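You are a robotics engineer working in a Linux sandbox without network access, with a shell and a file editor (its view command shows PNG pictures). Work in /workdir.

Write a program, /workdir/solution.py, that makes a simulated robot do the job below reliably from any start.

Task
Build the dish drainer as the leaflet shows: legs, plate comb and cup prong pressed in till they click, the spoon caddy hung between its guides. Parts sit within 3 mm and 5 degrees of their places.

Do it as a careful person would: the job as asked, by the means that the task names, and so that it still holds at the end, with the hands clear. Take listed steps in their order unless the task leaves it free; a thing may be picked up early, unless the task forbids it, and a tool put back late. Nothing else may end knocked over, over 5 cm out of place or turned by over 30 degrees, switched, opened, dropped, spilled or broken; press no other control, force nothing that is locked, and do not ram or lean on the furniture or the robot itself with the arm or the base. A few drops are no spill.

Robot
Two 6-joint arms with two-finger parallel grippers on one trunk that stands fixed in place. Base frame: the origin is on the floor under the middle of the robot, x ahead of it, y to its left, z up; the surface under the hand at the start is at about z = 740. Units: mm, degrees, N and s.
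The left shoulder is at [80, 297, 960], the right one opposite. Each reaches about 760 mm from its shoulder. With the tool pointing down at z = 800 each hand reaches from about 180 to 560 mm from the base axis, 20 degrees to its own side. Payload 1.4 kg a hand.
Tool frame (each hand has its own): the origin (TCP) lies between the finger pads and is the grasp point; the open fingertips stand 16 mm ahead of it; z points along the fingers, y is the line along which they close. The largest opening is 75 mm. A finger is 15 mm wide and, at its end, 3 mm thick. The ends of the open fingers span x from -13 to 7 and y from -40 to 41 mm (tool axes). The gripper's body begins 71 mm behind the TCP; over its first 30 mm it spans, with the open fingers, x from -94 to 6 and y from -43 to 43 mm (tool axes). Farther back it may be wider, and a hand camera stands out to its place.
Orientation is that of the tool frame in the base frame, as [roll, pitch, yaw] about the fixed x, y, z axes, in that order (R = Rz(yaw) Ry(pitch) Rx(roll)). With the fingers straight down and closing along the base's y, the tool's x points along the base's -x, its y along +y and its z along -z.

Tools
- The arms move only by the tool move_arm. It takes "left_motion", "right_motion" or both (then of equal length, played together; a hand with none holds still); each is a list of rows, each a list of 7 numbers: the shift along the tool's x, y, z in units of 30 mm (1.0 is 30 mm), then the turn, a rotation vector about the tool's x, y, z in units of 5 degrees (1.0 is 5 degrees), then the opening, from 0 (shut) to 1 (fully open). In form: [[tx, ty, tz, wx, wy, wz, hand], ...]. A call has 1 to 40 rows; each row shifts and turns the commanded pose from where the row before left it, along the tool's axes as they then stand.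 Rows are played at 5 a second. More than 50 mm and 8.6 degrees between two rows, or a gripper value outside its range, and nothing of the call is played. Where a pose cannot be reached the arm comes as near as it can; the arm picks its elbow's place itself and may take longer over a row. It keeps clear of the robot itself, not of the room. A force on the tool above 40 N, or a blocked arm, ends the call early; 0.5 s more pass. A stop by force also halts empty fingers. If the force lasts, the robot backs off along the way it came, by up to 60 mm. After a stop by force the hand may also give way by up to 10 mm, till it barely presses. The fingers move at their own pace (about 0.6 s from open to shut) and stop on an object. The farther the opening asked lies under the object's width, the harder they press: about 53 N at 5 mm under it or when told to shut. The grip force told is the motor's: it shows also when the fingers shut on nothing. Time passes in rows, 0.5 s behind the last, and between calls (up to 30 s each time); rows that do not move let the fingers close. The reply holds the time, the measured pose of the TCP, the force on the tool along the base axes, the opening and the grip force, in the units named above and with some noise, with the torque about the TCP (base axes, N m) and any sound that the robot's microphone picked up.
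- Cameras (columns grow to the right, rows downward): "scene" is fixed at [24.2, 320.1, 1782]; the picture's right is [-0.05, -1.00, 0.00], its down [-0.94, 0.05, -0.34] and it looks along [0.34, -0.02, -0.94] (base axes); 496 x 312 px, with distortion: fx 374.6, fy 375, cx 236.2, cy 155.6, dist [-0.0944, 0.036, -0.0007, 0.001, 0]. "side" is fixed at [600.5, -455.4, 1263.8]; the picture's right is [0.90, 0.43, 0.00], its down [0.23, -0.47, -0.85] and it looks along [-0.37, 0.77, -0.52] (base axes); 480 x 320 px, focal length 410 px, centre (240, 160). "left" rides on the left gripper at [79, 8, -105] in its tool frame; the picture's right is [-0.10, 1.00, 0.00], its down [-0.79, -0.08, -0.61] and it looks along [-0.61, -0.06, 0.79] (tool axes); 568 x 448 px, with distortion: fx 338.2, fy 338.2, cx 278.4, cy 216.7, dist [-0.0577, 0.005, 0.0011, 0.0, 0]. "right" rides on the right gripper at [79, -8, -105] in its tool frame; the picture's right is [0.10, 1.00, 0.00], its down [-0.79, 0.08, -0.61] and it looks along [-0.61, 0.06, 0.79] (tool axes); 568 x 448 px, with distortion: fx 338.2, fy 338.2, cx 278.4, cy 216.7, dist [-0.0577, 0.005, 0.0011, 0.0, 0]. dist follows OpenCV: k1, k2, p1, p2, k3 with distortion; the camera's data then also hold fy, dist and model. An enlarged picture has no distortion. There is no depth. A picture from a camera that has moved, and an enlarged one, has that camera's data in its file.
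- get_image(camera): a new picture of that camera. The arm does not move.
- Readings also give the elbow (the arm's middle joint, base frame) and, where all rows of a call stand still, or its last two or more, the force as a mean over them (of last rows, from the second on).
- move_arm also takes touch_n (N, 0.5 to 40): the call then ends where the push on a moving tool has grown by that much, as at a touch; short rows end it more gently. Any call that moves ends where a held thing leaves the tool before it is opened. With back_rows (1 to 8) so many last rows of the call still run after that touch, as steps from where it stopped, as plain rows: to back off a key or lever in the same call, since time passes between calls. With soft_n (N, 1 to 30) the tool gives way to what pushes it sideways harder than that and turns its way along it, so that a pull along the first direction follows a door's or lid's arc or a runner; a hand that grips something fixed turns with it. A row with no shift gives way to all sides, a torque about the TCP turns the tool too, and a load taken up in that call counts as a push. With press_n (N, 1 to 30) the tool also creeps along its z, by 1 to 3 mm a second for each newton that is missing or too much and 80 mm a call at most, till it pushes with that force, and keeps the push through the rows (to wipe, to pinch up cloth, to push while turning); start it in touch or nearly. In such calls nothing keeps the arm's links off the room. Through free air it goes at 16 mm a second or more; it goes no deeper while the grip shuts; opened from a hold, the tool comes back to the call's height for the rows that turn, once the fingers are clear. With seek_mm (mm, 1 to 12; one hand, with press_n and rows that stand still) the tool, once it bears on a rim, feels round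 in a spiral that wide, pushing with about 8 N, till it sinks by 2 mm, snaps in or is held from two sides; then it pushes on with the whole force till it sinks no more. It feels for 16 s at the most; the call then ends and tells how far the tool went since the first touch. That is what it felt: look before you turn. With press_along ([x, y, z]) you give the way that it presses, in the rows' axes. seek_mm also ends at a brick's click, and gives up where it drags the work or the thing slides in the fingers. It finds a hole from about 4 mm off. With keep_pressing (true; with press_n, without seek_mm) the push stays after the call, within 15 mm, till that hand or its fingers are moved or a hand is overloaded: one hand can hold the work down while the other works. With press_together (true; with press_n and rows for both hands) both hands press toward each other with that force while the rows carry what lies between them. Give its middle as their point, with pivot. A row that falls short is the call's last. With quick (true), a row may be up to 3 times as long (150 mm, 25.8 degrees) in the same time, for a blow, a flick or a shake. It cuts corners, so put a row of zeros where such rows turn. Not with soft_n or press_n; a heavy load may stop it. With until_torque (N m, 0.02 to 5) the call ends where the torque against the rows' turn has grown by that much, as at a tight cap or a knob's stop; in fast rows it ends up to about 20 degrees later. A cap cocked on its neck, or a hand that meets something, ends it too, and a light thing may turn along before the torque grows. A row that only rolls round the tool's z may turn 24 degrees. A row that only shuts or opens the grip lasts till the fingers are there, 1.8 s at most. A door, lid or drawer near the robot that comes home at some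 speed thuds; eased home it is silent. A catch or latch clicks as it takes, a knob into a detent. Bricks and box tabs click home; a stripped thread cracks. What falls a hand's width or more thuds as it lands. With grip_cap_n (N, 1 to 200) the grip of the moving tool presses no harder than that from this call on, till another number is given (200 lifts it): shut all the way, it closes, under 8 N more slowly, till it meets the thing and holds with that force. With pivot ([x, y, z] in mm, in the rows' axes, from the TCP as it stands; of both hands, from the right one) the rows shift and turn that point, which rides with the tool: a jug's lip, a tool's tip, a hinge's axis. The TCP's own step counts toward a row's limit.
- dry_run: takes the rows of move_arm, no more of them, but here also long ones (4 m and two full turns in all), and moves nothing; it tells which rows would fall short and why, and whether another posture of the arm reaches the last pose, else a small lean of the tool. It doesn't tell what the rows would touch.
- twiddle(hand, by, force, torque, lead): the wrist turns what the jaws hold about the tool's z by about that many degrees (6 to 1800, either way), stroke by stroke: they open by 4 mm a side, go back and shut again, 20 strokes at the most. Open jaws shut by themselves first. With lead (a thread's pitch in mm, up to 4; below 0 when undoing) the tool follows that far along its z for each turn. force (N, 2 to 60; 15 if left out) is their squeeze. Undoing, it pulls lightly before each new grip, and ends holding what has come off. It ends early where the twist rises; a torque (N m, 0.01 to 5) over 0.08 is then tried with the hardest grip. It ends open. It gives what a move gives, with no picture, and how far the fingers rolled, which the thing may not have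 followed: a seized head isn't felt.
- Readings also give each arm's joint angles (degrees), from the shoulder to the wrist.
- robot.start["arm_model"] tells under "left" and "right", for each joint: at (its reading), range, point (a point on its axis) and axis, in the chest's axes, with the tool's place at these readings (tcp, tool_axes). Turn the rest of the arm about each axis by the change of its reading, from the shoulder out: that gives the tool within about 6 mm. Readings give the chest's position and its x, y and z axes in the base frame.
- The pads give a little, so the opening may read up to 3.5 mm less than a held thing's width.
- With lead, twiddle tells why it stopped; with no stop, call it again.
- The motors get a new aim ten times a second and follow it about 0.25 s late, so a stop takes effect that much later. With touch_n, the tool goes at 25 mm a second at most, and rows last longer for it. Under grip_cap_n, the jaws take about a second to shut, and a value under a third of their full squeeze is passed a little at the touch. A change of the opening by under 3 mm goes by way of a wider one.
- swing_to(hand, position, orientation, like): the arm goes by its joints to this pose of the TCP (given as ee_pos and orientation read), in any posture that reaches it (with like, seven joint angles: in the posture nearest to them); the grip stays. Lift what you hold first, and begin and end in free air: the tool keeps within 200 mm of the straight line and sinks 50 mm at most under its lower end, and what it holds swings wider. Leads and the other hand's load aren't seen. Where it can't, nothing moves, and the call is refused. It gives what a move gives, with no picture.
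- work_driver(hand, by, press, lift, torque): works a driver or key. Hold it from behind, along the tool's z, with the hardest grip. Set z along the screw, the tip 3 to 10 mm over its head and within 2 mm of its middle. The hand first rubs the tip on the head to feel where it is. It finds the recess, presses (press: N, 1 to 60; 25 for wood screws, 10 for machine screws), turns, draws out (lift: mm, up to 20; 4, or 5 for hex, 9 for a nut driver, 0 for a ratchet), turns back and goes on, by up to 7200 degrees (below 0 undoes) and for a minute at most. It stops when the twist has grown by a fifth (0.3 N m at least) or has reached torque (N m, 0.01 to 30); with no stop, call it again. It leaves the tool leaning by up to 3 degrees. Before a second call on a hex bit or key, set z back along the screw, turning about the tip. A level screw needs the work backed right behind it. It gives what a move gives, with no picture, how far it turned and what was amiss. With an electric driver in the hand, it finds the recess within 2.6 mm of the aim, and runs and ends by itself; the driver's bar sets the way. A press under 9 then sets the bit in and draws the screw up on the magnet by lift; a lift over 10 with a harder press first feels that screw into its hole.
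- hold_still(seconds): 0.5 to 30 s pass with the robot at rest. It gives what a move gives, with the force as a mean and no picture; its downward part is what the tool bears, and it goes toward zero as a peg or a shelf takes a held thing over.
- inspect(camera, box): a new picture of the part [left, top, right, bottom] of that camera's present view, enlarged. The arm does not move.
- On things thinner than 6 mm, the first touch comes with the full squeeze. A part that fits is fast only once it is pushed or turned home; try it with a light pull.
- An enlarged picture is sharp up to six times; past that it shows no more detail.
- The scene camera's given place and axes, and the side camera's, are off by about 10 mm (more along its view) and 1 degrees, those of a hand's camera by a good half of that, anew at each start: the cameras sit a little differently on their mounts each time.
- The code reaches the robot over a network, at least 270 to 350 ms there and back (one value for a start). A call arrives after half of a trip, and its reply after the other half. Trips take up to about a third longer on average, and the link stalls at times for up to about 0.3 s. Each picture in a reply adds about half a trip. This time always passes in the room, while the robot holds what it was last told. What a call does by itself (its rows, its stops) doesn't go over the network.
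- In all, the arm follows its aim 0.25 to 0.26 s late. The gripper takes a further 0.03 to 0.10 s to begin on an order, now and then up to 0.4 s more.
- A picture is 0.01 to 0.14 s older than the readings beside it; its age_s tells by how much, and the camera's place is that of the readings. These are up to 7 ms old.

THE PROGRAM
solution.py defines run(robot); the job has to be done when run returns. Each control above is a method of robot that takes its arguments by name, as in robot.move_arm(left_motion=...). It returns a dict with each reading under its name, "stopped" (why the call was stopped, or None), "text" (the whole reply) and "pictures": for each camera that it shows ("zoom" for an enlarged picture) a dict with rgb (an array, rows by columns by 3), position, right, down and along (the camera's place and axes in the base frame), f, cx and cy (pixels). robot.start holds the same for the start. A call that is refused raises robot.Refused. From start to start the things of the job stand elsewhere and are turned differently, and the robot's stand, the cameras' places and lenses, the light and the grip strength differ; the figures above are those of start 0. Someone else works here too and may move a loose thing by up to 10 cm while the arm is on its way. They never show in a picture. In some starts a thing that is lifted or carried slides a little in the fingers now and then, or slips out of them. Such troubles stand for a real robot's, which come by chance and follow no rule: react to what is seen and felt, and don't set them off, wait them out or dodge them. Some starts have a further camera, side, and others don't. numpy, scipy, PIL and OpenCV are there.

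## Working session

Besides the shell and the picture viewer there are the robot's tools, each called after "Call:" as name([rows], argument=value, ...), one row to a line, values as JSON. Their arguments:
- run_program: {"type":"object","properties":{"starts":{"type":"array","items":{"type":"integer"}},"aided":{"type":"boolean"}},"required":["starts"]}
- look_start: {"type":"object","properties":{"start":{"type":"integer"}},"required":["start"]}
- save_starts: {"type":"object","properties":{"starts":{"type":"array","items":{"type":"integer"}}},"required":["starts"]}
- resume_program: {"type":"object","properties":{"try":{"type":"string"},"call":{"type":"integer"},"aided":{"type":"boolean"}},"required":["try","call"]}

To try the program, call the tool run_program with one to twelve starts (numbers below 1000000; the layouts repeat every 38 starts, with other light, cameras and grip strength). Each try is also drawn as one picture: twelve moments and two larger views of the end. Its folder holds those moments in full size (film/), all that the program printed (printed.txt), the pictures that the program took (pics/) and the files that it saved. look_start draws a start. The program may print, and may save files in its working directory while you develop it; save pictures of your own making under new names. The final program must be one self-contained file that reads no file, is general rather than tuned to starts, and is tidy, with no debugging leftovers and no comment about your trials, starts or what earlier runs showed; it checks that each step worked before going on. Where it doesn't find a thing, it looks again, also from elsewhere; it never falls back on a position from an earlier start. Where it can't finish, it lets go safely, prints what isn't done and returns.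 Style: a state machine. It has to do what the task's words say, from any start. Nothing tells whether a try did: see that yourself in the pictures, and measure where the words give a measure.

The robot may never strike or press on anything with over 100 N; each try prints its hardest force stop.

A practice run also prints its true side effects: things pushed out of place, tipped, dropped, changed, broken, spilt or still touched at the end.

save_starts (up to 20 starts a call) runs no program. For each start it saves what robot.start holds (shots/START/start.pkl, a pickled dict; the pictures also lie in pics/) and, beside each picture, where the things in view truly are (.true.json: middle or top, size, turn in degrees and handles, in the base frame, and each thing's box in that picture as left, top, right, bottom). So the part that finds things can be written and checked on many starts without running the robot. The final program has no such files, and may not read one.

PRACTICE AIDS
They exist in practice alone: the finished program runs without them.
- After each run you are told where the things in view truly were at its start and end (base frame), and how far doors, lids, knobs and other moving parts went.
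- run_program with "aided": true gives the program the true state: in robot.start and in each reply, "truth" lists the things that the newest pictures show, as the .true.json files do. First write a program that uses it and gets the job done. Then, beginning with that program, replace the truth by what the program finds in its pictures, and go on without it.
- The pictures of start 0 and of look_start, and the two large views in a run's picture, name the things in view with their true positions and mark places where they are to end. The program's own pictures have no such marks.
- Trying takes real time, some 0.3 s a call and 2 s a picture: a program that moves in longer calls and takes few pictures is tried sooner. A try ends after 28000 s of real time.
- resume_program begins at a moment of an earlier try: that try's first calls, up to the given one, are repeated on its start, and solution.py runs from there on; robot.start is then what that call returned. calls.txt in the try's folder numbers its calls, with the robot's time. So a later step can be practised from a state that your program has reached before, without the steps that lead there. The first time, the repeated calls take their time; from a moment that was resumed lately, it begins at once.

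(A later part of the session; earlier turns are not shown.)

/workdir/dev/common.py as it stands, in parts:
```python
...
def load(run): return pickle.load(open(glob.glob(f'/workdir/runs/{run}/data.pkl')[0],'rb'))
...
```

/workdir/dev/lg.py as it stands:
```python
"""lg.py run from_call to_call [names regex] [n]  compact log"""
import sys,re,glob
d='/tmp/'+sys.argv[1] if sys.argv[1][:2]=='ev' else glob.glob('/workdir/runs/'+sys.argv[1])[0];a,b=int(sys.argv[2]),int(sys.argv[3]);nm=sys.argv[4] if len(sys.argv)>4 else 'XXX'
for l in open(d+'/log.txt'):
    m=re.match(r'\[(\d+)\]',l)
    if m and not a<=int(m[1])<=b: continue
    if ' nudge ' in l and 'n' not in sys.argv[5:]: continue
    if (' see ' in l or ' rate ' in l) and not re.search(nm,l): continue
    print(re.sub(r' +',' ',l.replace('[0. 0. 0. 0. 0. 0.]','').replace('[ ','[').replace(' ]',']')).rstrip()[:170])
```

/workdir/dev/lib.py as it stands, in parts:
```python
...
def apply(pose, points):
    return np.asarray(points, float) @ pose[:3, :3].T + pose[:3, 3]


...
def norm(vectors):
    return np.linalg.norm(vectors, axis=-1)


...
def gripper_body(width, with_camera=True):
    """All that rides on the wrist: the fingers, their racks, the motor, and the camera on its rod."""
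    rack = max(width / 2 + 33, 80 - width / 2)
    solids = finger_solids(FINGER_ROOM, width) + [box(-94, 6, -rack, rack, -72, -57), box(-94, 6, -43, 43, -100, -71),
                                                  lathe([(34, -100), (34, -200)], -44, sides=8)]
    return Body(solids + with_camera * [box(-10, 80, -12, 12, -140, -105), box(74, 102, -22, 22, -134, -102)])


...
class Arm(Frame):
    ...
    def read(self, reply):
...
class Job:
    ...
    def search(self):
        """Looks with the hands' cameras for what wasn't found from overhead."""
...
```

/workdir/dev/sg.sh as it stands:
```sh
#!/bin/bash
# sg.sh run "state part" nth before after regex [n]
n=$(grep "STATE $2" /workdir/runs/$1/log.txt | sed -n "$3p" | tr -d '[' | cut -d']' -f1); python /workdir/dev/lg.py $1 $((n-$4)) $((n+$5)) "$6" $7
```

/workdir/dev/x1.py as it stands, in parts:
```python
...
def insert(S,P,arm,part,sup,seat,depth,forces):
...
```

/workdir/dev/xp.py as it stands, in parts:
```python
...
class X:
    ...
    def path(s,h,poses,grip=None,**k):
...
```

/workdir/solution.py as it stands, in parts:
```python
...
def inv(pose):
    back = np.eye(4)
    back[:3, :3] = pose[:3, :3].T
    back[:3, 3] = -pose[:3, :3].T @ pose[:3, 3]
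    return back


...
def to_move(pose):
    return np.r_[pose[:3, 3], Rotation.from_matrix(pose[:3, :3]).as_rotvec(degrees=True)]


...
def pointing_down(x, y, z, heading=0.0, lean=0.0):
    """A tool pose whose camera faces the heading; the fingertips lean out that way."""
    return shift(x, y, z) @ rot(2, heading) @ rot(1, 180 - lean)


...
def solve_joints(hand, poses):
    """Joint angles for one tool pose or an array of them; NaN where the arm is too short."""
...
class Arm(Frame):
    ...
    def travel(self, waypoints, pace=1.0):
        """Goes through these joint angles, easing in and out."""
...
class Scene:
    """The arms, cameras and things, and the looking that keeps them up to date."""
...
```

```bash
cd /workdir/dev; cat > /tmp/a.py <<'E'
import pickle,sys
r=pickle.load(open('/workdir/runs/018_start55/rec.pkl','rb'))
for n in (143,145,147,149,158,160,170):
    name,k,rep=r['log'][n-1]
    if name=='move_arm': print(n,rep['left_ee_pos'],rep['left_orientation'],rep['left_joint angles'],rep['left_elbow']); 
print(r['log'][146][2]['text'])
print(r['start']['arm_model']['left'])
E
python /tmp/a.py
```

```text
143 [245.7, 285.9, 887.3] [180.0, 12.7, 168.3] [4.6, -18.4, 0.0, 140.4, 45.4, 88.5, -6.8] [-3.0, 305.1, 1210.8]
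145 [245.4, 286.0, 882.7] [179.9, 13.0, 168.3] [4.6, -18.4, 0.0, 141.5, 43.9, 88.5, -6.9] [-3.0, 305.1, 1210.8]
147 [246.1, 286.0, 882.4] [179.8, 13.2, 167.9] [4.7, -18.4, 0.0, 141.6, 43.6, 88.5, -7.2] [-3.0, 305.1, 1210.8]
149 [246.0, 286.0, 882.3] [179.8, 13.2, 167.9] [4.7, -18.4, 0.0, 141.6, 43.7, 88.5, -7.2] [-3.0, 305.1, 1210.8]
158 [245.6, 285.9, 882.0] [179.8, 13.1, 167.9] [4.7, -18.3, 0.0, 141.7, 43.6, 88.5, -7.2] [-3.0, 305.1, 1210.8]
160 [259.8, 287.3, 920.5] [179.5, 14.2, 166.4] [4.2, -18.6, 0.0, 132.9, 51.6, 88.2, -9.2] [-4.0, 304.9, 1210.0]
170 [242.2, 284.3, 894.7] [179.8, 13.1, 168.3] [5.3, -20.3, 0.0, 139.9, 47.3, 88.7, -6.2] [-10.8, 307.0, 1208.1]
time: 234.8
left_ee_pos: [246.1, 286.0, 882.4]
left_orientation: [179.8, 13.2, 167.9]
left_contact_force: [0.2, -0.8, 0.6]
left_moment: [0.01, 0.04, -0.02]
left_grip_width: 17.3
left_grasp_force: 54.8
left_joint angles: [4.7, -18.4, 0.0, 141.6, 43.6, 88.5, -7.2]
left_elbow: [-3.0, 305.1, 1210.8]
left hand out of reach, approached as far as the arm can: row 6 (row 6: the arm would meet the robot's body; short by 3.0 mm and 0.0 degrees)
right_ee_pos: [95.1, -521.2, 980.8]
right_orientation: [-179.8, 10.1, 100.2]
right_contact_force: [0.0, -0.4, 0.3]
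right_moment: [-0.01, -0.03, -0.02]
right_grip_width: 44.9
right_grasp_force: 0.0
right_joint angles: [-80.8, -10.2, 0.0, 112.8, 67.4, 90.0, -1.0]
right_elbow: [55.9, -273.1, 1219.9]
left joints allow a turn about the tool's z of: [120.0, 0.0]
chest position: [0.1, 0.1, 960.1]
chest axes: [[1.0, 0.0, 0.0], [0.0, 1.0, 0.0], [0.0, 0.0, 1.0]]
{'at': [27.54, 10.05, 0.0, 84.63, 85.04, 89.54, 27.34], 'range': [[-148.0, 173.0], [-88.0, 118.0], [0.0, 0.0], [2.0, 175.0], [-88.0, 88.0], [2.0, 178.0], [-118.0, 118.0]], 'point': [[60.0, 300.0, -40.9], [77.7, 290.7, 0.0], [77.7, 290.7, 0.0], [118.6, 269.4, 260.0], [339.4, 154.3, 299.8], [374.8, 135.9, 226.0], [339.8, 153.8, 190.5]], 'axis': [[0.0, 0.0, -1.0], [0.4624, 0.8867, 0.0], [0.0, 0.0, 0.0], [0.4624, 0.8867, 0.0], [0.4624, 0.8867, 0.0], [0.8867, -0.4623, 0.0049], [-0.0007, 0.0093, 1.0]], 'slides': [False, False, False, False, False, False, False], 'tcp': [295.9, 152.7, 59.4], 'tool_axes': [[-1.0, 0.0035, -0.0007], [0.0035, 1.0, -0.0093], [0.0007, -0.0093, -1.0]]}
```

View /workdir/runs/018_start55/film.png

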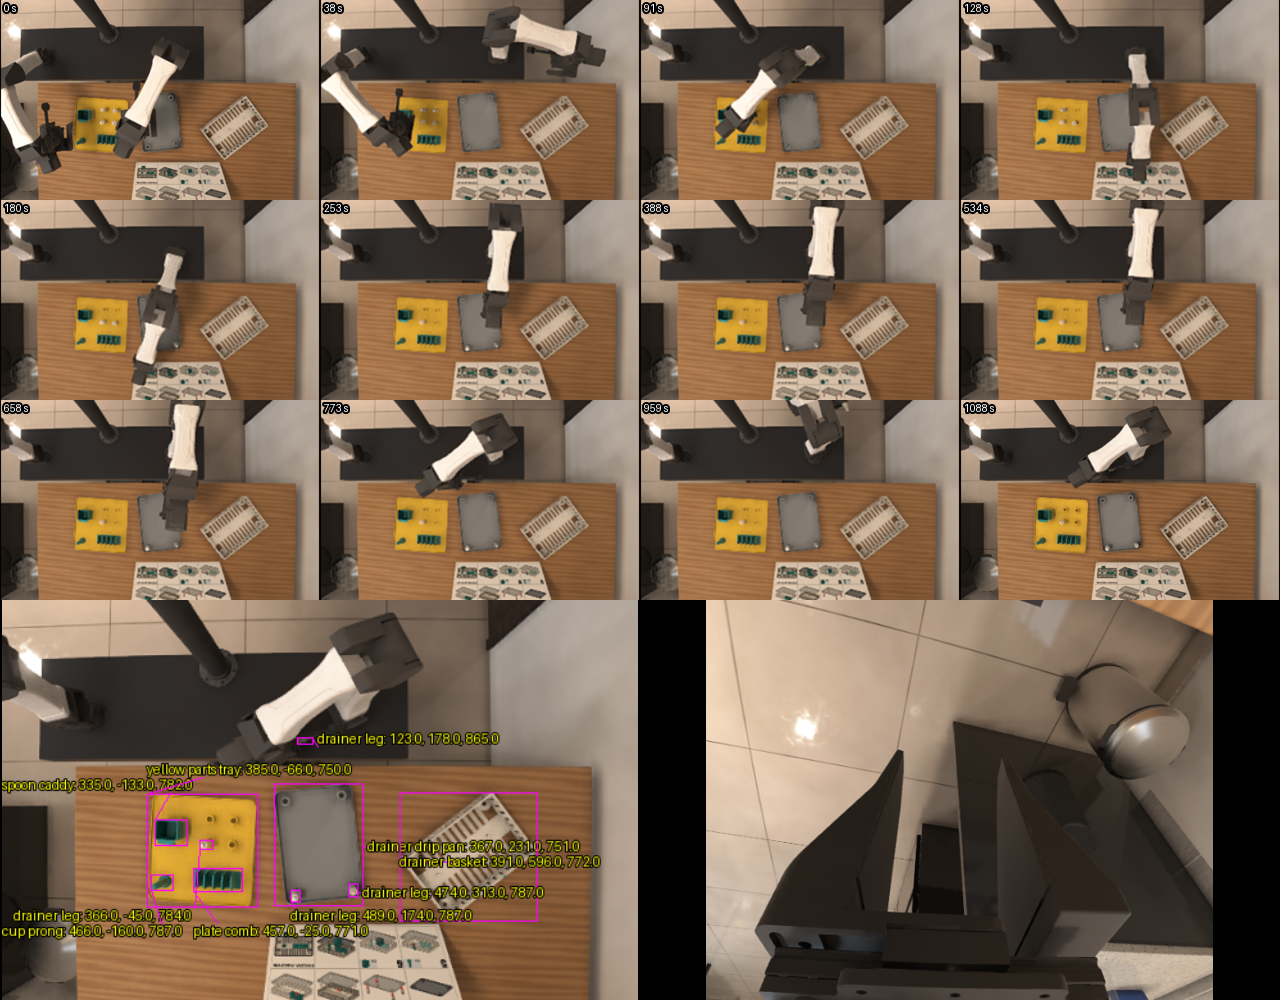

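```bash
cd /workdir/dev; cat build.py; cat > x4.py <<'E'
def run(robot):
    import pickle,re
    S=Scene(robot);out=[]
    def row(a,b,o):
        m=to_move(inv(a)@b);return [*(m[:3]/30).tolist(),*(m[3:]/5).tolist(),o]
    for arm in S.arms[:1]:
      for y in (450,375,300,225,150,50):
        for z in (780,810,840,880,920,980):
          for head,lean in ((0,0),(0,20),(0,-15),(50,0),(90,0)):
            yaw=np.degrees(np.arctan2(y-300,200))
            ps=[arm.command,pointing_down(340,y,960,yaw+head,lean)]+[pointing_down(340-5*k,y,z,yaw+head,lean) for k in range(39)]
            try: r=robot.dry_run(left_motion=[row(a,b,.4) for a,b in zip(ps,ps[1:])])
            except robot.Refused as e: r=dict(text=str(e))
            out.append((y,z,head,lean,r))
    pickle.dump(out,open('dry.pkl','wb'))
    print(out[65])
    # what becomes of the command when rows fall short
    arm=S.arms[0]
    arm.travel([solve_joints('left',pointing_down(300,290,960,0,13))])
    arm.travel([solve_joints('left',pointing_down(300,290,870,0,13))])
    for k in range(3):
        r=robot.move_arm(left_motion=[[-1,0,0,0,0,0,1]]);print({a:b for a,b in r.items() if 'right' not in a and a not in('text','pictures')})
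    for k in range(3):
        r=robot.move_arm(left_motion=[[1,0,0,0,0,0,1]]);print(r['left_ee_pos'],r['left_orientation'])
    print(robot.dry_run(left_motion=[[0,0,0,0,0,0,1]]))
E
python build.py x4.py; tail -3 ../solution.py
```

```text
"""python dev/build.py [extra files...]  -> solution.py ; lib only -> dev/lib.py"""
import glob,sys
parts=sorted(glob.glob('/workdir/src/[a-z]_*.py'))
text='\n\n\n'.join(open(p).read().rstrip('\n') for p in parts)+'\n'
open('/workdir/dev/lib.py','w').write(text)
if sys.argv[1:]!=['lib']:
    for e in sys.argv[1:]: text+='\n\n'+open('/workdir/dev/'+e).read()
    open('/workdir/solution.py','w').write(text)
    for k in range(3):
        r=robot.move_arm(left_motion=[[1,0,0,0,0,0,1]]);print(r['left_ee_pos'],r['left_orientation'])
    print(robot.dry_run(left_motion=[[0,0,0,0,0,0,1]]))
```

Call:
run_program(starts=[55], aided=true)

```text
start 55: the program ran to its end; ended at 76 s after 189 calls; force stops 0; side effects: none; picture: runs/019_start55/film.png
truly, at the start (base frame, mm): drainer drip pan middle [367.0, 231.0, 751.0], turned -174.0 degrees; drainer basket middle [391.0, 596.0, 772.0], turned 128.0 degrees; spoon caddy middle [335.0, -133.0, 782.0], turned -93.0 degrees; drainer leg middle [309.0, 18.0, 784.0], turned 87.0 degrees; drainer leg middle [306.0, -42.0, 784.0], turned 87.0 degrees; drainer leg middle [369.0, 15.0, 784.0], turned 87.0 degrees; drainer leg middle [366.0, -45.0, 784.0], turned 87.0 degrees; plate comb middle [457.0, -25.0, 771.0], turned -93.0 degrees; cup prong middle [466.0, -160.0, 787.0], turned 166.0 degrees; yellow parts tray middle [385.0, -66.0, 750.0], turned -93.0 degrees; drainer leaflet middle [666.0, 325.0, 873.0], turned -89.0 degrees
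truly, at the end (base frame, mm): drainer drip pan middle [367.0, 231.0, 751.0], turned -174.0 degrees; drainer basket middle [391.0, 596.0, 772.0], turned 128.0 degrees; spoon caddy middle [335.0, -133.0, 782.0], turned -93.0 degrees; drainer leg middle [309.0, 18.0, 784.0], turned 87.0 degrees; drainer leg middle [306.0, -42.0, 784.0], turned 87.0 degrees; drainer leg middle [369.0, 15.0, 784.0], turned 87.0 degrees; drainer leg middle [366.0, -45.0, 784.0], turned 87.0 degrees; plate comb middle [457.0, -25.0, 771.0], turned -93.0 degrees; cup prong middle [466.0, -160.0, 787.0], turned 166.0 degrees; yellow parts tray middle [385.0, -66.0, 750.0], turned -93.0 degrees; drainer leaflet middle [666.0, 325.0, 873.0], turned -89.0 degrees
 [366.0, -45.0, 784.0], 'size': [19.0, 19.0, 77.0], 'yaw': 87.0, 'tilt': 0, 'foot_top_z': [746.0, 823.0]}, {'name': 'plate comb', 'centre': [457.0, -25.0, 771.0], 'size': [120.0, 44.0, 55.0], 'yaw': -93.0, 'tilt': 0, 'foot_top_z': [744.0, 799.0]}, {'name': 'cup prong', 'centre': [466.0, -160.0, 787.0], 'size': [32.0, 30.0, 87.0], 'yaw': 166.0, 'tilt': 0, 'foot_top_z': [744.0, 831.0]}, {'name': 'yellow parts tray', 'centre': [385.0, -66.0, 750.0], 'size': [270.0, 270.0, 20.0], 'yaw': -93.0, 'tilt': 0, 'foot_top_z': [740.0, 760.0]}, {'name': 'drainer leaflet', 'centre': [666.0, 325.0, 873.0], 'size': [420.0, 193.0, 265.0], 'yaw': -89.0, 'tilt': 0, 'foot_top_z': [740.0, 1005.0]}]}
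[359.2, 290.0, 885.1] [179.9, 12.6, -179.8]
[331.2, 289.6, 878.1] [179.9, 12.9, -179.9]
[301.1, 290.8, 870.7] [179.9, 12.7, -179.8]
{'stopped': None, 'text': 'every row is in reach', 'every row is in reach': '', 'truth': [{'name': 'drainer drip pan', 'centre': [367.0, 231.0, 751.0], 'size': [285.0, 195.0, 22.0], 'yaw': -174.0, 'tilt': 0, 'foot_top_z': [740.0, 762.0]}, {'name': 'drainer basket', 'centre': [391.0, 596.0, 772.0], 'size': [270.0, 180.0, 64.0], 'yaw': 128.0, 'tilt': 0, 'foot_top_z': [740.0, 804.0]}, {'name': 'spoon caddy', 'centre': [335.0, -133.0, 782.0], 'size': [56.0, 58.0, 75.0], 'yaw': -93.0, 'tilt': 0, 'foot_top_z': [744.0, 819.0]}, {'name': 'drainer leg', 'centre': [309.0, 18.0, 784.0], 'size': [19.0, 19.0, 77.0], 'yaw': 87.0, 'tilt': 0, 'foot_top_z': [746.0, 823.0]}, {'name': 'drainer leg', 'centre': [306.0, -42.0, 784.0], 'size': [19.0, 19.0, 77.0], 'yaw': 87.0, 'tilt': 0, 'foot_top_z': [746.0, 823.0]}, {'name': 'drainer leg', 'centre': [369.0, 15.0, 784.0], 'size': [19.0, 19.0, 77.0], 'yaw': 87.0, 'tilt': 0, 'foot_top_z': [746.0, 823.0]}, {'name': 'drainer leg', 'centre': [366.0, -45.0, 784.0], 'size': [19.0, 19.0, 77.0], 'yaw': 87.0, 'tilt': 0, 'foot_top_z': [746.0, 823.0]}, {'name': 'plate comb', 'centre': [457.0, -25.0, 771.0], 'size': [120.0, 44.0, 55.0], 'yaw': -93.0, 'tilt': 0, 'foot_top_z': [744.0, 799.0]}, {'name': 'cup prong', 'centre': [466.0, -160.0, 787.0], 'size': [32.0, 30.0, 87.0], 'yaw': 166.0, 'tilt': 0, 'foot_top_z': [744.0, 831.0]}, {'name': 'yellow parts tray', 'centre': [385.0, -66.0, 750.0], 'size': [270.0, 270.0, 20.0], 'yaw': -93.0, 'tilt': 0, 'foot_top_z': [740.0, 760.0]}, {'name': 'drainer leaflet', 'centre': [666.0, 325.0, 873.0], 'size': [420.0, 193.0, 265.0], 'yaw': -89.0, 'tilt': 0, 'foot_top_z': [740.0, 1005.0]}], 'pictures':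 {}}
```

```bash
cd /workdir/dev; cat > /tmp/a.py <<'E'
import pickle,re
out=pickle.load(open('/workdir/runs/019_start55/dry.pkl','rb'))
print(out[75][4]['text'][:700])
import collections
T=collections.defaultdict(dict)
for y,z,h,l,r in out:
    t=r['text']
    m=[(int(a),b) for a,b in re.findall(r'row (\d+): ([^;]*)',t) if int(a)>1]
    T[(h,l,y)][z]='%d%s'%(340-5*(m[0][0]-2),'b' if 'body' in m[0][1] else '?'+m[0][1][:12]) if m else '-'
for k in sorted(T): print(k,T[k])
E
python /tmp/a.py
```

```text
left hand would fall short: row 27, 28, 29, 30, 31, 32, 33, 34, 35, 36, 37, 38, 39, 40 (row 27: the arm would meet the robot's body; short by 7.0 mm and 0.0 degrees; no clear posture reaches the last pose from here)
(0, -15, 50) {780: '-', 810: '-', 840: '-', 880: '-', 920: '-', 980: '-'}
(0, -15, 150) {780: '-', 810: '-', 840: '-', 880: '-', 920: '-', 980: '-'}
(0, -15, 225) {780: '175b', 810: '185b', 840: '185b', 880: '150b', 920: '-', 980: '340?joint 4 at i'}
(0, -15, 300) {780: '175b', 810: '185b', 840: '190b', 880: '180b', 920: '155b', 980: '340?joint 4 at i'}
(0, -15, 375) {780: '175b', 810: '185b', 840: '185b', 880: '-', 920: '-', 980: '340?joint 4 at i'}
(0, -15, 450) {780: '-', 810: '-', 840: '-', 880: '-', 920: '-', 980: '-'}
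(0, 0, 50) {780: '210b', 810: '210b', 840: '200b', 880: '-', 920: '-', 980: '-'}
(0, 0, 150) {780: '200b', 810: '200b', 840: '190b', 880: '-', 920: '-', 980: '-'}
(0, 0, 225) {780: '190b', 810: '200b', 840: '205b', 880: '195b', 920: '160b', 980: '-'}
(0, 0, 300) {780: '195b', 810: '220b', 840: '225b', 880: '215b', 920: '185b', 980: '-'}
(0, 0, 375) {780: '185b', 810: '195b', 840: '205b', 880: '195b', 920: '-', 980: '-'}
(0, 0, 450) {780: '155b', 810: '-', 840: '-', 880: '-', 920: '-', 980: '-'}
(0, 20, 50) {780: '240b', 810: '220b', 840: '205b', 880: '-', 920: '-', 980: '-'}
(0, 20, 150) {780: '265b', 810: '215b', 840: '200b', 880: '195b', 920: '-', 980: '-'}
(0, 20, 225) {780: '285b', 810: '225b', 840: '235b', 880: '245b', 920: '225b', 980: '-'}
(0, 20, 300) {780: '295b', 810: '235b', 840: '250b', 880: '260b', 920: '245b', 980: '150b'}
(0, 20, 375) {780: '285b', 810: '225b', 840: '235b', 880: '245b', 920: '230b', 980: '-'}
(0, 20, 450) {780: '275b', 810: '195b', 840: '150b', 880: '-', 920: '-', 980: '-'}
(50, 0, 50) {780: '165b', 810: '165b', 840: '165b', 880: '-', 920: '-', 980: '-'}
(50, 0, 150) {780: '180b', 810: '180b', 840: '175b', 880: '-', 920: '-', 980: '-'}
(50, 0, 225) {780: '195b', 810: '195b', 840: '190b', 880: '155b', 920: '155b', 980: '-'}
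(50, 0, 300) {780: '210b', 810: '205b', 840: '200b', 880: '160b', 920: '160b', 980: '155b'}
(50, 0, 375) {780: '220b', 810: '215b', 840: '205b', 880: '155b', 920: '-', 980: '-'}
(50, 0, 450) {780: '-', 810: '-', 840: '-', 880: '-', 920: '-', 980: '-'}
(90, 0, 50) {780: '200b', 810: '200b', 840: '190b', 880: '-', 920: '-', 980: '-'}
(90, 0, 150) {780: '210b', 810: '210b', 840: '200b', 880: '-', 920: '-', 980: '-'}
(90, 0, 225) {780: '220b', 810: '215b', 840: '205b', 880: '170b', 920: '160b', 980: '-'}
(90, 0, 300) {780: '220b', 810: '220b', 840: '205b', 880: '185b', 920: '180b', 980: '165b'}
(90, 0, 375) {780: '245b', 810: '240b', 840: '215b', 880: '160b', 920: '155b', 980: '-'}
(90, 0, 450) {780: '225b', 810: '215b', 840: '205b', 880: '-', 920: '-', 980: '-'}
```

```bash
cd /workdir/dev; sed -n 1,112p ../src/b_shapes.py | grep -n "def \|class \|\"\"\"" | head -40; cat > /tmp/a.py <<'E'
import pickle,re,sys
sys.path.insert(0,'/workdir/dev')
from lib import *
out=pickle.load(open('/workdir/runs/019_start55/dry.pkl','rb'))
obs=[]
for y,z,h,l,r in out:
    m=[(int(a),b) for a,b in re.findall(r'row (\d+): ([^;]*)',r['text']) if int(a)>1]
    if m and 'body' not in m[0][1]: continue
    obs.append((y,z,h,l,340-5*(m[0][0]-2) if m else 145))
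g=gripper_body(30)
rng=np.random.default_rng(0)
pts=[]
for s in g.solids:
    c=s.corners
    pts+= [a+(b-a)*t for a,b in itertools.combinations(c,2) for t in np.linspace(0,1,6)]
pts=np.unique(np.round(np.array(pts)/3)*3,axis=0);print(len(pts))
P=[apply(pointing_down(0,y,z,np.degrees(np.arctan2(y-300,200))+h,l),pts) for y,z,h,l,x in obs]
X=np.array([o[-1] for o in obs])
def pred(p):
    xf,zt,ym,r,zt2,zb=p;res=[]
    for q in P:
        a=(q[:,2]<zt)&(q[:,2]>zb)&(abs(q[:,1])<ym);x1=(xf-q[a,0]).max(initial=145)
        b=(q[:,2]<zt2)&(q[:,2]>zb)&(abs(q[:,1]-300)<r);x2=(60+np.sqrt(r*r-(q[b,1]-300)**2)-q[b,0]).max(initial=145)
        res.append(max(x1,x2))
    return np.array(res)
from scipy.optimize import differential_evolution
def loss(p):
    e=pred(p)-X;return np.where(e<0,-4*e,e).mean()
r=differential_evolution(loss,[(120,190),(830,920),(350,480),(30,90),(960,1050),(700,860)],seed=0,maxiter=25,popsize=8,polish=False)
print(r.x,r.fun);e=pred(r.x)-X
for o,d in zip(obs,e):
    if d<-6 or d>25: print(o,round(d))
E
OPENBLAS_NUM_THREADS=1 python /tmp/a.py
```

```text
3:class Solid:
4:    """A convex piece, given by its corner points, with an optional convex hole."""
6:    def __init__(self, points, hole=None):
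18:    def outside_by(self, points):
22:    def crossing(self, points, eye, shrink):
23:        """Where the sight lines from the points to the eye enter and leave, as shares of their length."""
32:    def hides(self, points, eye, shrink):
41:def box(x0, x1, y0, y1, z0, z1, hole=None):
45:def lathe(profile, x=0.0, y=0.0, hole=None, sides=24):
46:    """A round piece from (radius, height) pairs."""
51:def tube(outer, inner, z0, z1, x, y):
55:def rounded(half_x, half_y, radius, z0, z1, hole=None):
60:class Body:
61:    """A union of solids."""
63:    def __init__(self, solids):
71:    def outside_by(self, points):
74:    def hides(self, points, eye, shrink=0.15):
84:class Shape(Body):
85:    """A body with points along the edges that a camera can see."""
87:    def __init__(self, solids, step, outline_only=False):
106:    def on_outline(self, eye, index):
110:    def seen_edges(self, eye, index):
1438
[ 174.6674903   863.71502781  439.84558926   60.20918194 1036.0172918
  856.4362905 ] 11.030167357358303
(450, 780, 90, 0, 225) -8
(450, 810, 0, 0, 145) 28
(450, 840, 0, 0, 145) 28
(450, 840, 0, 20, 150) 47
(450, 840, 90, 0, 205) -11
(450, 880, 0, 20, 145) 52
(450, 920, 0, 20, 145) 52
(375, 780, 0, 20, 285) 25
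(375, 880, 0, -15, 145) 27
(375, 920, 0, 0, 145) 60
(375, 920, 50, 0, 145) 27
(300, 780, 0, 0, 195) 27
(300, 810, 0, 20, 235) 27
(300, 840, 90, 0, 205) -6
(300, 920, 0, 0, 185) 37
(300, 920, 0, -15, 155) -10
(225, 780, 0, 20, 285) 25
(225, 920, 0, 0, 160) 45
(150, 780, 0, 20, 265) 32
(150, 780, 0, -15, 145) 43
(150, 810, 0, -15, 145) 52
(150, 840, 0, -15, 145) 47
(150, 920, 0, 20, 145) 52
(50, 780, 0, 20, 240) 37
(50, 780, 0, -15, 145) 53
(50, 810, 0, -15, 145) 63
(50, 840, 0, -15, 145) 50
```

```bash
cd /workdir/dev; python - <<'E'
s=open('/tmp/a.py').read()
s=s.replace("    if m and 'body' not in m[0][1]: continue","    if 'row 1:' in r['text'] or m and 'body' not in m[0][1]: continue").replace("maxiter=25,popsize=8","maxiter=50,popsize=10").replace("(700,860)","(780,860)")
open('/tmp/a.py','w').write(s)
E
OPENBLAS_NUM_THREADS=1 python /tmp/a.py
```

```text
1438
[ 176.05561839  863.08831291  439.34306329   58.79188626 1034.14791681
  857.91695046] 9.481287776692179
(450, 780, 90, 0, 225) -6
(450, 810, 0, 0, 145) 29
(450, 840, 0, 0, 145) 29
(450, 840, 0, 20, 150) 45
(450, 840, 90, 0, 205) -10
(450, 880, 0, 20, 145) 50
(450, 920, 0, 20, 145) 50
(375, 880, 0, -15, 145) 26
(375, 920, 0, 0, 145) 59
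(375, 920, 50, 0, 145) 26
(300, 780, 0, 0, 195) 26
(300, 810, 0, 20, 235) 26
(300, 920, 0, 0, 185) 36
(300, 920, 0, -15, 155) -10
(225, 920, 0, 0, 160) 44
(150, 920, 0, 20, 145) 50
(50, 780, 0, 20, 240) 31
```

```bash
cd /workdir/dev; python - <<'E'
s=open('/tmp/a.py').read()
i=s.index('from scipy.optimize')
s=s[:i]+'''
from scipy.optimize import minimize
def loss(p):
    e=pred(p)-X;return np.where(e<0,-6*e,e).mean()
for p0 in ([150,895,440,55,1020,850],[160,880,440,55,1020,850],[170,860,440,58,1015,850]):
    r=minimize(loss,p0,method='Nelder-Mead',options=dict(initial_simplex=np.vstack([p0,p0+8*np.eye(6)]),maxfev=500))
    e=pred(r.x)-X;print(r.x.round(),r.fun,e.min(),[(o,round(d)) for o,d in zip(obs,e) if d<-5 or d>25 and o[-1]+d>225])
'''
open('/tmp/b.py','w').write(s)
E
OPENBLAS_NUM_THREADS=1 python /tmp/b.py; python - <<'E'
import json,glob
import numpy as np
# nearest places over all layouts
res=[]
for f in sorted(glob.glob('/workdir/shots/*/pics/*scene*.true.json')):
    t=json.load(open(f));t=t if isinstance(t,list) else t.get('things',t)
    for th in t:
        if 'pan' in th['name'] and 'drip' in th['name']:
            c=th['centre'];a=np.radians(th['yaw'])
            res.append((round(c[0]-115*abs(np.cos(a))-70*abs(np.sin(a))),f.split('/')[3]))
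print(sorted(res)[:12],len(res))
E
```

```text
1438
[ 154.  897.  425.   63. 1032.  844.] 18.01877634704208 -10.0 [((450, 780, 0, 0, 155), 93), ((450, 780, 90, 0, 225), -9), ((450, 810, 0, 20, 195), 84), ((375, 780, 0, 0, 185), 72), ((375, 810, 0, 20, 225), 68), ((375, 810, 0, -15, 185), -10), ((375, 840, 0, -15, 185), -10), ((375, 840, 90, 0, 215), 27), ((300, 780, 0, 0, 195), 61), ((300, 780, 50, 0, 210), 26), ((300, 810, 0, 20, 235), 59), ((300, 920, 0, -15, 155), -10), ((225, 780, 0, 0, 190), 67), ((225, 780, 50, 0, 195), 58), ((225, 810, 0, 20, 225), 68), ((225, 810, 0, -15, 185), -10), ((225, 840, 0, -15, 185), -10), ((225, 920, 0, 20, 225), 25), ((150, 780, 0, 0, 200), 48), ((150, 780, 50, 0, 180), 78), ((150, 810, 0, 20, 215), 64), ((50, 780, 50, 0, 165), 92), ((50, 780, 90, 0, 200), 47), ((50, 810, 0, 20, 220), 38)]
[ 168.  876.  431.   60. 1029.  840.] 15.501504838809979 -10.400000085823052 [((450, 810, 0, 20, 195), 90), ((450, 840, 90, 0, 205), -10), ((375, 810, 0, 20, 225), 73), ((375, 810, 0, -15, 185), -5), ((300, 810, 0, 20, 235), 64), ((300, 920, 0, -15, 155), -10), ((225, 810, 0, 20, 225), 73), ((150, 780, 0, 20, 265), 29), ((150, 810, 0, 20, 215), 70), ((50, 780, 0, 20, 240), 33), ((50, 810, 0, 20, 220), 46)]
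[ 176.  861.  437.   60. 1024.  843.] 11.696231154256772 -10.163107752328699 [((450, 840, 90, 0, 205), -10), ((375, 780, 0, 20, 285), 26), ((300, 810, 0, 20, 235), 27), ((300, 840, 90, 0, 205), -5), ((300, 920, 0, -15, 155), -10), ((300, 980, 90, 0, 165), -7), ((225, 780, 0, 20, 285), 26), ((150, 780, 0, 20, 265), 33), ((50, 780, 0, 20, 240), 38)]
[(244, '22'), (245, '17'), (267, '0'), (280, '16'), (282, '1'), (293, '32'), (296, '30'), (304, '23'), (308, '7'), (309, '26'), (312, '21'), (313, '14')] 38
```

```bash
cd /workdir/dev; cat > /tmp/a.py <<'E'
import pickle,glob,re,collections
K=collections.Counter()
for f in sorted(glob.glob('/workdir/runs/01[678]*/rec.pkl')):
    r=pickle.load(open(f,'rb'));n=0
    for i,(name,k,rep) in enumerate(r['log']):
        if isinstance(rep,dict):
            for key in rep: K[re.sub(r'[\d.]+','#',key)]+=1
            for l in rep['text'].split('\n'):
                if 'reach' in l:
                    n+=1
                    if n<4: print(f.split('/')[3],i+1,l[:200])
for k,v in K.items(): print(v,k[:150],end=' | ')
E
python /tmp/a.py; python lg.py 018_start54 0 1000 'caddy' | grep -n "caddy" | head -30
```

```text
018_start55 145 left hand out of reach, approached as far as the arm can: row 2 (row 2: the arm would meet the robot's body; short by 11.0 mm and 0.0 degrees)
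018_start55 147 left hand out of reach, approached as far as the arm can: row 6 (row 6: the arm would meet the robot's body; short by 3.0 mm and 0.0 degrees)
018_start55 149 left hand out of reach, approached as far as the arm can: row 1 (row 1: the arm would meet the robot's body; short by 4.0 mm and 0.0 degrees)
018_start59 344 left hand out of reach, approached as far as the arm can: row 3 (row 3: the arm would meet the robot's body; short by 7.0 mm and 1.0 degrees)
018_start59 345 left hand out of reach, approached as far as the arm can: row 1 (row 1: the arm would meet the robot's body; short by 7.0 mm and 1.0 degrees)
018_start59 346 left hand out of reach, approached as far as the arm can: row 4 (row 4: the arm would meet the robot's body; short by 11.0 mm and 2.0 degrees)
9646 stopped | 9646 text | 7169 time | 7169 left_ee_pos | 7169 left_orientation | 7169 left_contact_force | 7169 left_moment | 7169 left_grip_width | 7169 left_grasp_force | 7169 left_joint angles | 7169 left_elbow | 7169 right_ee_pos | 7169 right_orientation | 7169 right_contact_force | 7169 right_moment | 7169 right_grip_width | 7169 right_grasp_force | 7169 right_joint angles | 7169 right_elbow | 2269 right joints allow a turn about the tool's z of | 7169 chest position | 7169 chest axes | 9646 truth | 9646 pictures | 4900 left joints allow a turn about the tool's z of | 1863 taken | 614 # times; it has an f, cx and cy of its own | 366 left_mean force | 366 right_mean force | 115 heard | 357 stops so far | 3 stopped in row # (left hand) | 167 left hand out of reach, approached as far as the arm can | 7:[8] rate scene caddy 1.03
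8:[8] rate scene caddy 1.04
9:[8] rate scene caddy 0.89
10:[8] rate scene caddy 0.87
11:[8] rate scene caddy 0.76
12:[8] rate scene caddy 0.9
13:[8] FIND scene caddy True [409.9 -220.2 778.6] 175.36
21:[12] see right caddy ok 0.56/64 0.54/69 [-0.5 0.8 2.7 0.4 -0.7 0.2] T [-8.7 8.7 -6.]
22:[14] see right caddy ok 0.34/83 0.47/85 [3.7 -1.2 1.6 -3. -3.7 1.8] T [-7.2 10.8 -5.6]
23:[16] see right caddy ok 0.59/49 0.66/50 [-0.6 0.7 -1.9 0.2 -1.2 -0.] T [-6.2 8.2 -3.8]
24:[27] see left caddy ok 0.32/49 0.78/45 [-4. 5. -0.2 2.7 0.1 -1.] T [-5.1 4.1 -3.3]
28:[29] see left caddy ok 0.81/33 0.82/33 [-0.3 0.3 -0.3 0.9 0.6 0.3] T [-3.5 4.3 -3.3]
29:[31] see left caddy ok 0.84/24 0.86/22 [0.2 -0.2 -1. 0.3 0.1 0.1] T [-2.3 4.6 -2.9]
33:[40] see left caddy ok 0.71/12 0.75/12 [0.4 0.6 0.3 0.1 -0.1 -0.3] T [-0.4 3.9 -2.9]
51:[74] see left caddy ok 0.79/78 0.80/79 [0.4 -0.3 -0.4 0.1 -0. 0.2] T [-1.8 3. -2.3]
52:[76] see left caddy ok 0.81/54 0.82/54 [0.3 -0.3 -0.7 -0. -0. 0.1] T [-2.4 4.3 -1.9]
53:[78] see left caddy ok 0.73/28 0.71/47 [0.2 0. -0.3 0.2 0.1 0.] T [-2.8 5.1 -1.6]
57:[88] see left caddy ok 0.82/81 0.82/81 [0.1 0.1 0. 0. -0. 0.] T [-3. 5.8 -1.5]
78:[139] see left caddy ok 0.82/61 0.83/61 [0.3 0. 0.3 0.1 0. -0.1] T [-2.9 6.4 -1.5]
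79:[141] see left caddy ok 0.83/57 0.84/57 [0.2 0.1 -0.3 -0. -0.1 -0.1] T [-3. 6.6 -1.4]
80:[143] see left caddy ok 0.83/44 0.81/46 [0.2 0. -0.5 -0. -0. -0.] T [-3.1 6.7 -1.3]
84:[152] see left caddy ok 0.82/28 0.85/28 [0. 0.2 0.1 -0. 0. 0.] T [-3. 6.4 -1.2]
87:[154] see left caddy ok 0.73/48 0.74/48 [0.7 0.5 -0.2 -0.1 0. -0.2] T [-2.3 7.3 -1.3]
89:[156] see left caddy ok 0.86/18 0.84/18 [0.3 0.4 -0. -0. 0. -0.] T [-2.2 7.3 -1.3]
90:[158] see left caddy ok 0.80/12 0.73/12 [0.2 0.3 -0. -0. 0. -0.] T [-2.1 7.4 -1.3]
104:[184] see left caddy ok 0.77/45 0.79/45 [0.3 0.3 -0.2 -0.1 -0. -0.] T [-1.9 7.7 -1.3]
108:[187] see right caddy ok 0.65/29 0.65/30 [0.5 -0.4 -0.2 -0. -0.1 0.1] T [-2. 7.3 -1.1]
109:[189] see right caddy ok 0.63/44 0.72/44 [0.1 -0.1 -0.1 0. -0. -0.] T [-2. 7.4 -1.]
110:[191] see right caddy ok 0.67/43 0.73/43 [0.1 0. -0.1 -0. -0. -0.1] T [-1.8 7.3 -0.9]
114:[200] see right caddy ok 0.69/25 0.67/24 [0.2 -0.2 -0. -0. -0. 0.1] T [-1.3 7.6 -0.9]
```

```bash
cd /workdir/dev; ./sg.sh 018_start56 "grip basket" 1 8 16 'basket'; python lg.py 018_start58 0 12 caddy; python lg.py 018_start58 0 1000 XX | grep "FIND.*caddy"
```

```text
[239] see left basket ok 0.58/755 0.58/755 [-0.7 0.2 -0.2 0.1 0. -0.1] T [-8.8 -3.8 0.]
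[241] see left basket ok 0.59/680 0.57/680 [0.1 -0.3 0.4 -0. -0. -0.] T [-8.7 -3.8 0.1]
[246] lower True 1.2 miss [-0.1 -0.2 -0.3] max 0.26 rot [0.1 -0.1 0.1] F [-0.2 -0.1 0.2] h
[246] STATE grip basket t=379
[247] width 3.6 [-1.2 -0.2 0.7]
[249] see left basket* NO 0.16/602 0.16/548 0.16/250 T [-2.5 -0.4 89.4]
[249] SETBACK the basket is not in the hand as it should be
[249] STATE recover basket t=384
[250] width 12.0 [-0.5 -0.2 -0.5]
[251] STATE survey basket t=389
[257] rate scene basket 1.0
[257] rate scene basket 1.0
[257] FIND scene basket True [543.8 571.9 772.] 0.02
[260] STATE search basket t=394
[260] STATE choose basket t=394
[260] PLAN basket left 2.66 lean 18.0 [0. 88.2 49.] w 3.5 True [535.5 171.4 812.]
[260] STATE approach basket t=394
[262] see left basket ok 0.58/841 0.58/847 [-0.5 2.3 -1. 0.3 0. 0.1] T [-6.5 -2.4 0.]
[0] STATE survey None t=0
[4] FIND scene tray True [376.5 -46.2 750.] 0.01
[4] FIND scene leaflet True [178.7 -287.1 872.5] 0.08
[8] FIND scene basket True [332.4 624.5 772.] 0.03
[8] FIND scene pan True [377.8 273.9 751.] 0.01
[10] FIND scene comb True [425.8 0.3 771.5] 0.04
[10] rate scene caddy 0.99
[10] rate scene caddy 0.97
[10] rate scene caddy 0.93
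[10] rate scene caddy 0.85
[10] rate scene caddy 0.85
[10] FIND scene caddy True [312.5 -113.4 781.5] 0.06
[10] FIND scene prong True [431.3 -118. 787.5] 0.03
[11] FIND scene leg True [340.2 -22.2 784.3] 0.2
[11] FIND scene leg True [339.5 38.9 784.2] 0.21
[12] FIND scene leg True [279.2 39.1 784.6] 0.24
[12] FIND scene leg True [279.5 -21.2 784.7] 0.29
[12] STATE search None t=12
[12] STATE calibrate None t=12
[10] FIND scene caddy True [312.5 -113.4 781.5] 0.06
```

```bash
cd /workdir/dev; cat > sl.py <<'E'
"""sl.py RUNGLOB : in-hand jumps and NO/?? sightings of held things"""
import re,glob,sys,numpy as np
for f in sorted(glob.glob('/workdir/runs/'+sys.argv[1]+'/log.txt')):
    st=''
    for l in open(f):
        if 'STATE' in l: st=l.split()[2]
        m=re.search(r'see (left|right) (\w+)\* (\S+) (.*?) \[(.*?)\]',l)
        if m:
            v=np.array(m[5].split(),float)
            if m[3]!='ok' or np.linalg.norm(v[:3])>(6 if st=='grip' else 3) or np.linalg.norm(v[3:])>(6 if st=='grip' else 3): print(f.split('/')[3][4:],l.split()[0],st,m[1],m[2],m[3],m[4],v)
E
python sl.py '018*' | grep -v "start55.*NO"
```

```text
start53 [443] seat left caddy ok 0.42/142 0.49/145 0.49/145 [-3.2 -3.  -0.9 -1.1  1.6 -2.4]
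start54 [250] carry left basket ok 0.37/487 0.62/513 0.62/515 [-0.6 -0.  -3.7 -0.2  0.4  0.1]
start56 [249] grip left basket NO 0.16/602 0.16/548 0.16/250 [0. 0. 0. 0. 0. 0.]
start56 [276] carry left basket ok 0.36/538 0.63/572 0.64/572 [ 1.6 -0.4 -5.6  0.1 -1.1  0.1]
start56 [324] grip right comb ok 0.19/382 0.70/383 0.70/383 [-0.4 -2.2 -5.8 -2.9 -0.1 -0.1]
start58 [516] carry right caddy ok 0.54/131 0.54/131 0.54/131 [-0.1 -3.   1.1 -2.8 -0.6  0.4]
start58 [518] set_down right caddy ok 0.44/133 0.50/141 0.62/140 [ 0.6  0.7 -6.7  0.6  0.2  0.1]
start58 [545] carry left caddy ?? 0.37/163 0.40/173 0.40/173 [0. 0. 0. 0. 0. 0.]
start58 [547] seat left caddy ?? 0.36/161 0.37/172 0.37/172 [0. 0. 0. 0. 0. 0.]
start58 [549] seat left caddy ?? 0.33/162 0.38/172 0.38/172 [0. 0. 0. 0. 0. 0.]
start58 [570] seat left caddy ?? 0.31/166 0.34/172 0.35/172 [0. 0. 0. 0. 0. 0.]
start59 [400] seat left caddy ok 0.22/193 0.49/197 0.50/197 [ 0.9  8.9  2.7  8.1 -0.7  0.6]
start60 [402] carry left caddy ok 0.28/195 0.55/192 0.55/192 [ 1.1 -0.8 -4.1 -2.2 -0.9  0.4]
```

```bash
cd /workdir/dev; cat ../src/c_vision.py | sed -n 1,190p
```

```text
# ------------------------------------------------------------------------------------------------------- pictures

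# The middle and the half width of each colour in ln(R/G) and ln(B/G).
COLOURS = {'teal': ((-1.3, -0.2), (1.08, 1.0)), 'yellow': ((0.2, -1.8), (0.35, 1.1)),
           'grey': ((0.0, -0.02), (0.24, 0.3)), 'white': ((0.03, -0.06), (0.22, 0.33))}


class View:
    """One picture with its lens data."""

    def __init__(self, picture):
        self.rgb = np.ascontiguousarray(picture['rgb'])
        self.size = np.array(self.rgb.shape[1::-1])
        self.f = np.array([picture['f'], picture.get('fy', picture['f'])])
        self.centre = np.array([picture['cx'], picture['cy']]) - 0.5
        self.dist = np.array(picture.get('dist', np.zeros(5)), float)
        told = np.eye(4)
        told[:3] = np.transpose([picture[key] for key in ('right', 'down', 'along', 'position')])
        self.told = from_move(to_move(told))
        self.smooth = cv2.GaussianBlur(self.rgb.astype(np.float32), (0, 0), 0.8)
        self.grain = float(np.median(norm(self.smooth[::3, 2:] - self.smooth[::3, :-2]))) / 2 + 0.2
        self.maps = {}

    def project(self, points):
        xy = points[..., :2] / np.maximum(points[..., 2:], 1.0)
        r2 = np.minimum((xy * xy).sum(-1, keepdims=True), 1.6)
        k1, k2, p1, p2, k3 = self.dist
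        xy = xy * (1 + r2 * (k1 + r2 * (k2 + r2 * k3)) + 2 * (xy @ (p2, p1))[..., None]) + r2 * (p2, p1)
        return xy * self.f + self.centre

    def shows(self, points):
        pixels = self.project(points)
        return ((pixels > 3) & (pixels < self.size - 4)).all(-1) & (points[..., 2] > 30)

    def likeness(self, colour):
        """A map of how well the pixels have one of the COLOURS, from 0 to 1."""
        middle, width = COLOURS[colour]
        log = np.log(self.smooth + 4)
        alike = np.exp(-norm((log[..., ::2] - log[..., 1:2] - middle) / width) ** 8)
        if colour == 'white':
            alike *= np.minimum(self.smooth[..., 1] / np.percentile(self.smooth[..., 1], 99), 1)
        return alike.astype(np.float32)

    def silhouette(self, solids, pose):
        mask = np.zeros(self.rgb.shape[:2], np.uint8)
        for solid in solids:
            points = apply(pose, solid.corners)
            if points[:, 2].min() > 5:
                cv2.fillConvexPoly(mask, cv2.convexHull(np.rint(self.project(points)).astype(np.int32)), 1)
        return mask

    def edges_across(self, pixels, normals, reach):
        """Offsets and strengths (0 to 1) of the picture's edges along each normal."""
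        steps = np.arange(-reach - 2, reach + 3)
        tangents = normals[:, ::-1] * (1, -1)
        colour = sample(self.smooth, pixels[:, None, None] + steps[:, None, None] * normals[:, None, None]
                        + np.array([-1.5, 0, 1.5])[:, None] * tangents[:, None, None])
        mean = (colour[:, :, 0] + colour[:, :, 1] + colour[:, :, 2]) / 3
        across = norm(mean[:, 2:] - mean[:, :-2]) / 2
        lengthwise = norm(colour[:, 2:-2, 2] - colour[:, 2:-2, 0]) / 3
        left, mid, right = across[:, :-2], across[:, 1:-1], across[:, 2:]
        peak = (mid > left) & (mid >= right) & (lengthwise < 0.45 * mid + 0.5 * self.grain)
        offsets = steps[2:-2] + peak * (right - left) / (2 * abs(2 * mid - left - right) + 1e-6)
        over = np.maximum(mid - 1.5 * self.grain, 0)
        return offsets, peak * over / (over + 2 * self.grain + 1)

    def edge_maps(self, shrink):
        """For eight directions, how near an edge of that direction is, in a reduced picture."""
        if shrink not in self.maps:
            small = cv2.resize(self.smooth, None, fx=1 / shrink, fy=1 / shrink, interpolation=cv2.INTER_AREA)
            gx, gy = (cv2.Sobel(small, cv2.CV_32F, *order) / 8 for order in ((1, 0), (0, 1)))
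            xx, yy, xy = (gx * gx).sum(2), (gy * gy).sum(2), (gx * gy).sum(2)
            size, angle = np.maximum(np.sqrt(xx + yy) - 1.5 * self.grain, 0), 0.5 * np.arctan2(2 * xy, xx - yy)
            size = size / (0.6 * cv2.dilate(size, np.ones((5, 5))) + 0.4 * size + 2 * self.grain + 1)
            maps = [cv2.GaussianBlur(size * np.cos(angle - k * np.pi / 8) ** 16, (0, 0), 0.8) for k in range(8)]
            self.maps[shrink] = np.array([one - 0.5 * cv2.blur(one, (15, 15)) for one in maps])
        return self.maps[shrink]


def sample(image, pixels):
    flat = pixels.reshape(len(pixels), -1, 2).astype(np.float32)
    values = cv2.remap(image, flat, None, cv2.INTER_LINEAR, borderMode=cv2.BORDER_REPLICATE)
    return values.reshape(pixels.shape[:-1] + image.shape[2:])


def peaks(values, count, apart):
    """The highest local maxima of a map, as (value, [column, row])."""
    rows, columns = np.nonzero(values >= cv2.dilate(values, np.ones((2 * apart + 1, 2 * apart + 1))))
    order = np.argsort(-values[rows, columns])[:count]
    return [(values[rows[i], columns[i]], np.array([columns[i], rows[i]])) for i in order]


class Match:
    """The visible edges of a shape, laid over a picture. Poses are in the camera's frame; blockers are
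    (body, pose, margin)."""

    def __init__(self, view, shape, pose, blockers):
        eye = inv(pose)[:3, 3]
        index = shape.seen_edges(eye, np.flatnonzero(view.shows(apply(pose, shape.points))))
        for body, body_pose, margin in blockers:
            back = inv(body_pose)
            index = index[~body.hides(apply(back @ pose, shape.points[index]), back[:3, 3], -margin)]
        self.view, self.points = view, shape.points[index]
        self.pixels = view.project(apply(pose, self.points))
        tangents = 10 * (view.project(apply(pose, self.points + 0.1 * shape.along[index])) - self.pixels)
        scale = norm(tangents) + 1e-9
        self.normals = tangents[:, ::-1] * (1, -1) / scale[:, None]
        plainness = np.where(shape.hollow[index], 0.2, np.where(shape.on_outline(eye, index), 1, 0.5))
        self.weight = np.minimum(scale * shape.length[index] / 4, 1) * plainness
        self.amount = self.weight.sum()
        self.offsets = self.strength = None

    def flow(self, pose, directions):
        """How far each point goes along a direction in the picture for a small move of the thing."""
        points = apply(pose, self.points)
        slope = directions * self.view.f / points[:, 2:]
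        slope = np.c_[slope, -(slope * points[:, :2]).sum(1) / points[:, 2]] @ pose[:3, :3]
        return np.c_[slope, np.radians(np.cross(self.points, slope))]

    def slide(self, radius, shrink, count):
        """Slides the edges over the picture; gives the best (score, shift in pixels)."""
        maps = self.view.edge_maps(shrink)
        pick = np.searchsorted(np.cumsum(self.weight), np.linspace(0, self.amount, 200, endpoint=False))
        bins = np.rint(np.arctan2(self.normals[pick, 1], self.normals[pick, 0]) * 8 / np.pi).astype(int) % 8
        r = int(radius / shrink) + 1
        padded = np.pad(maps, ((0, 0), (r, r + 1), (r, r + 1)))
        sums = np.zeros((2 * r + 1, 2 * r + 1), np.float32)
        for k, (u, v) in zip(bins, ((self.pixels[pick] + 0.5) / shrink).astype(int)):
            sums += padded[k, v:v + 2 * r + 1, u:u + 2 * r + 1]
        return [(value / len(pick), (place - r) * shrink) for value, place in peaks(sums, count, 2)]

    def find_edges(self, reach):
        self.offsets, self.strength = self.view.edges_across(self.pixels, self.normals, reach)

    def residuals(self, pose, blur):
        """For each point, the gap to the edge that suits it best, and how much that edge counts."""
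        moved = ((self.view.project(apply(pose, self.points)) - self.pixels) * self.normals).sum(1)
        gaps = self.offsets - moved[:, None]
        liking = self.strength * np.exp(-0.5 * np.minimum((gaps / blur) ** 2, 50))
        pick = np.arange(len(gaps)), liking.argmax(1)
        return gaps[pick], liking[pick] * self.weight


Fit = namedtuple('Fit', 'score pose information amount')
LEAST_EDGE = 12     # less edge than this, in steps of four pixels, tells nothing


def luck(fit):
    """How much of a fit's score may be chance."""
    return 4 / (fit.amount + 10)


def refine(view, shape, guess, cov, blockers, start, blur):
    """Pulls the shape's edges onto the picture's, from coarse to fine, held back by the guess's covariance."""
    pose, stiffness = start, np.linalg.inv(cov)
    for blur in [b for b in (8, 4) if b < 2 * blur] + [2, 1]:
        match = Match(view, shape, pose, blockers)
        if match.amount < LEAST_EDGE / 2:
            return Fit(0.0, pose, np.zeros((6, 6)), 0.0)
        match.find_edges(2 * blur + 2)
        pixels_per_mm = view.f[0] / np.median(apply(pose, match.points)[:, 2])
        trust = min(1.0, 16 * blur ** 2 / match.amount) / ((0.35 * blur) ** 2 + (0.12 * pixels_per_mm) ** 2)
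        for _ in range(5):
            gaps, liking = match.residuals(pose, blur)
            flow = match.flow(pose, match.normals)
            weighted = flow.T * liking * trust
            pull = weighted @ gaps + stiffness @ to_move(inv(pose) @ guess)
            pose = pose @ from_move(np.linalg.solve(weighted @ flow + stiffness, pull))
    score = match.residuals(pose, max(1.0, 0.4 * pixels_per_mm))[1].sum() / (match.amount + 1)
    gone = to_move(inv(guess) @ pose)
    surprise = max(np.sqrt(gone @ stiffness @ gone) - 3, 0)
    return Fit(score - 0.02 * surprise ** 2, pose, weighted @ flow, match.amount)


def fit_shape(view, shape, guess, cov, blockers):
    """The best fit within what the covariance allows; None if the thing is out of sight."""
    match = Match(view, shape, guess, blockers)
    if match.amount < LEAST_EDGE:
        return None
    flow = np.stack([match.flow(guess, direction) for direction in np.eye(2)], 1)
    mean = np.average(flow, 0, match.weight)
    together = mean @ cov @ mean.T
    spread = np.sqrt(np.linalg.eigvalsh(together)[1])
    warp = np.sqrt(np.average((((flow - mean) @ cov) * (flow - mean)).sum((1, 2)), 0, match.weight))
    starts = [guess]
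    if spread > 3:
        found = match.slide(min(3.5 * spread, 200), int(np.clip(warp / 2 + 1, 2, 4)), 3)
        gain = cov @ mean.T @ np.linalg.inv(together + np.eye(2))
        starts = [guess @ from_move(gain @ way) for value, way in found if value >= min(0.8 * found[0][0], found[0][0])]
    return max((refine(view, shape, guess, cov, blockers, start, warp + 1) for start in starts), key=lambda f: f.score)
```

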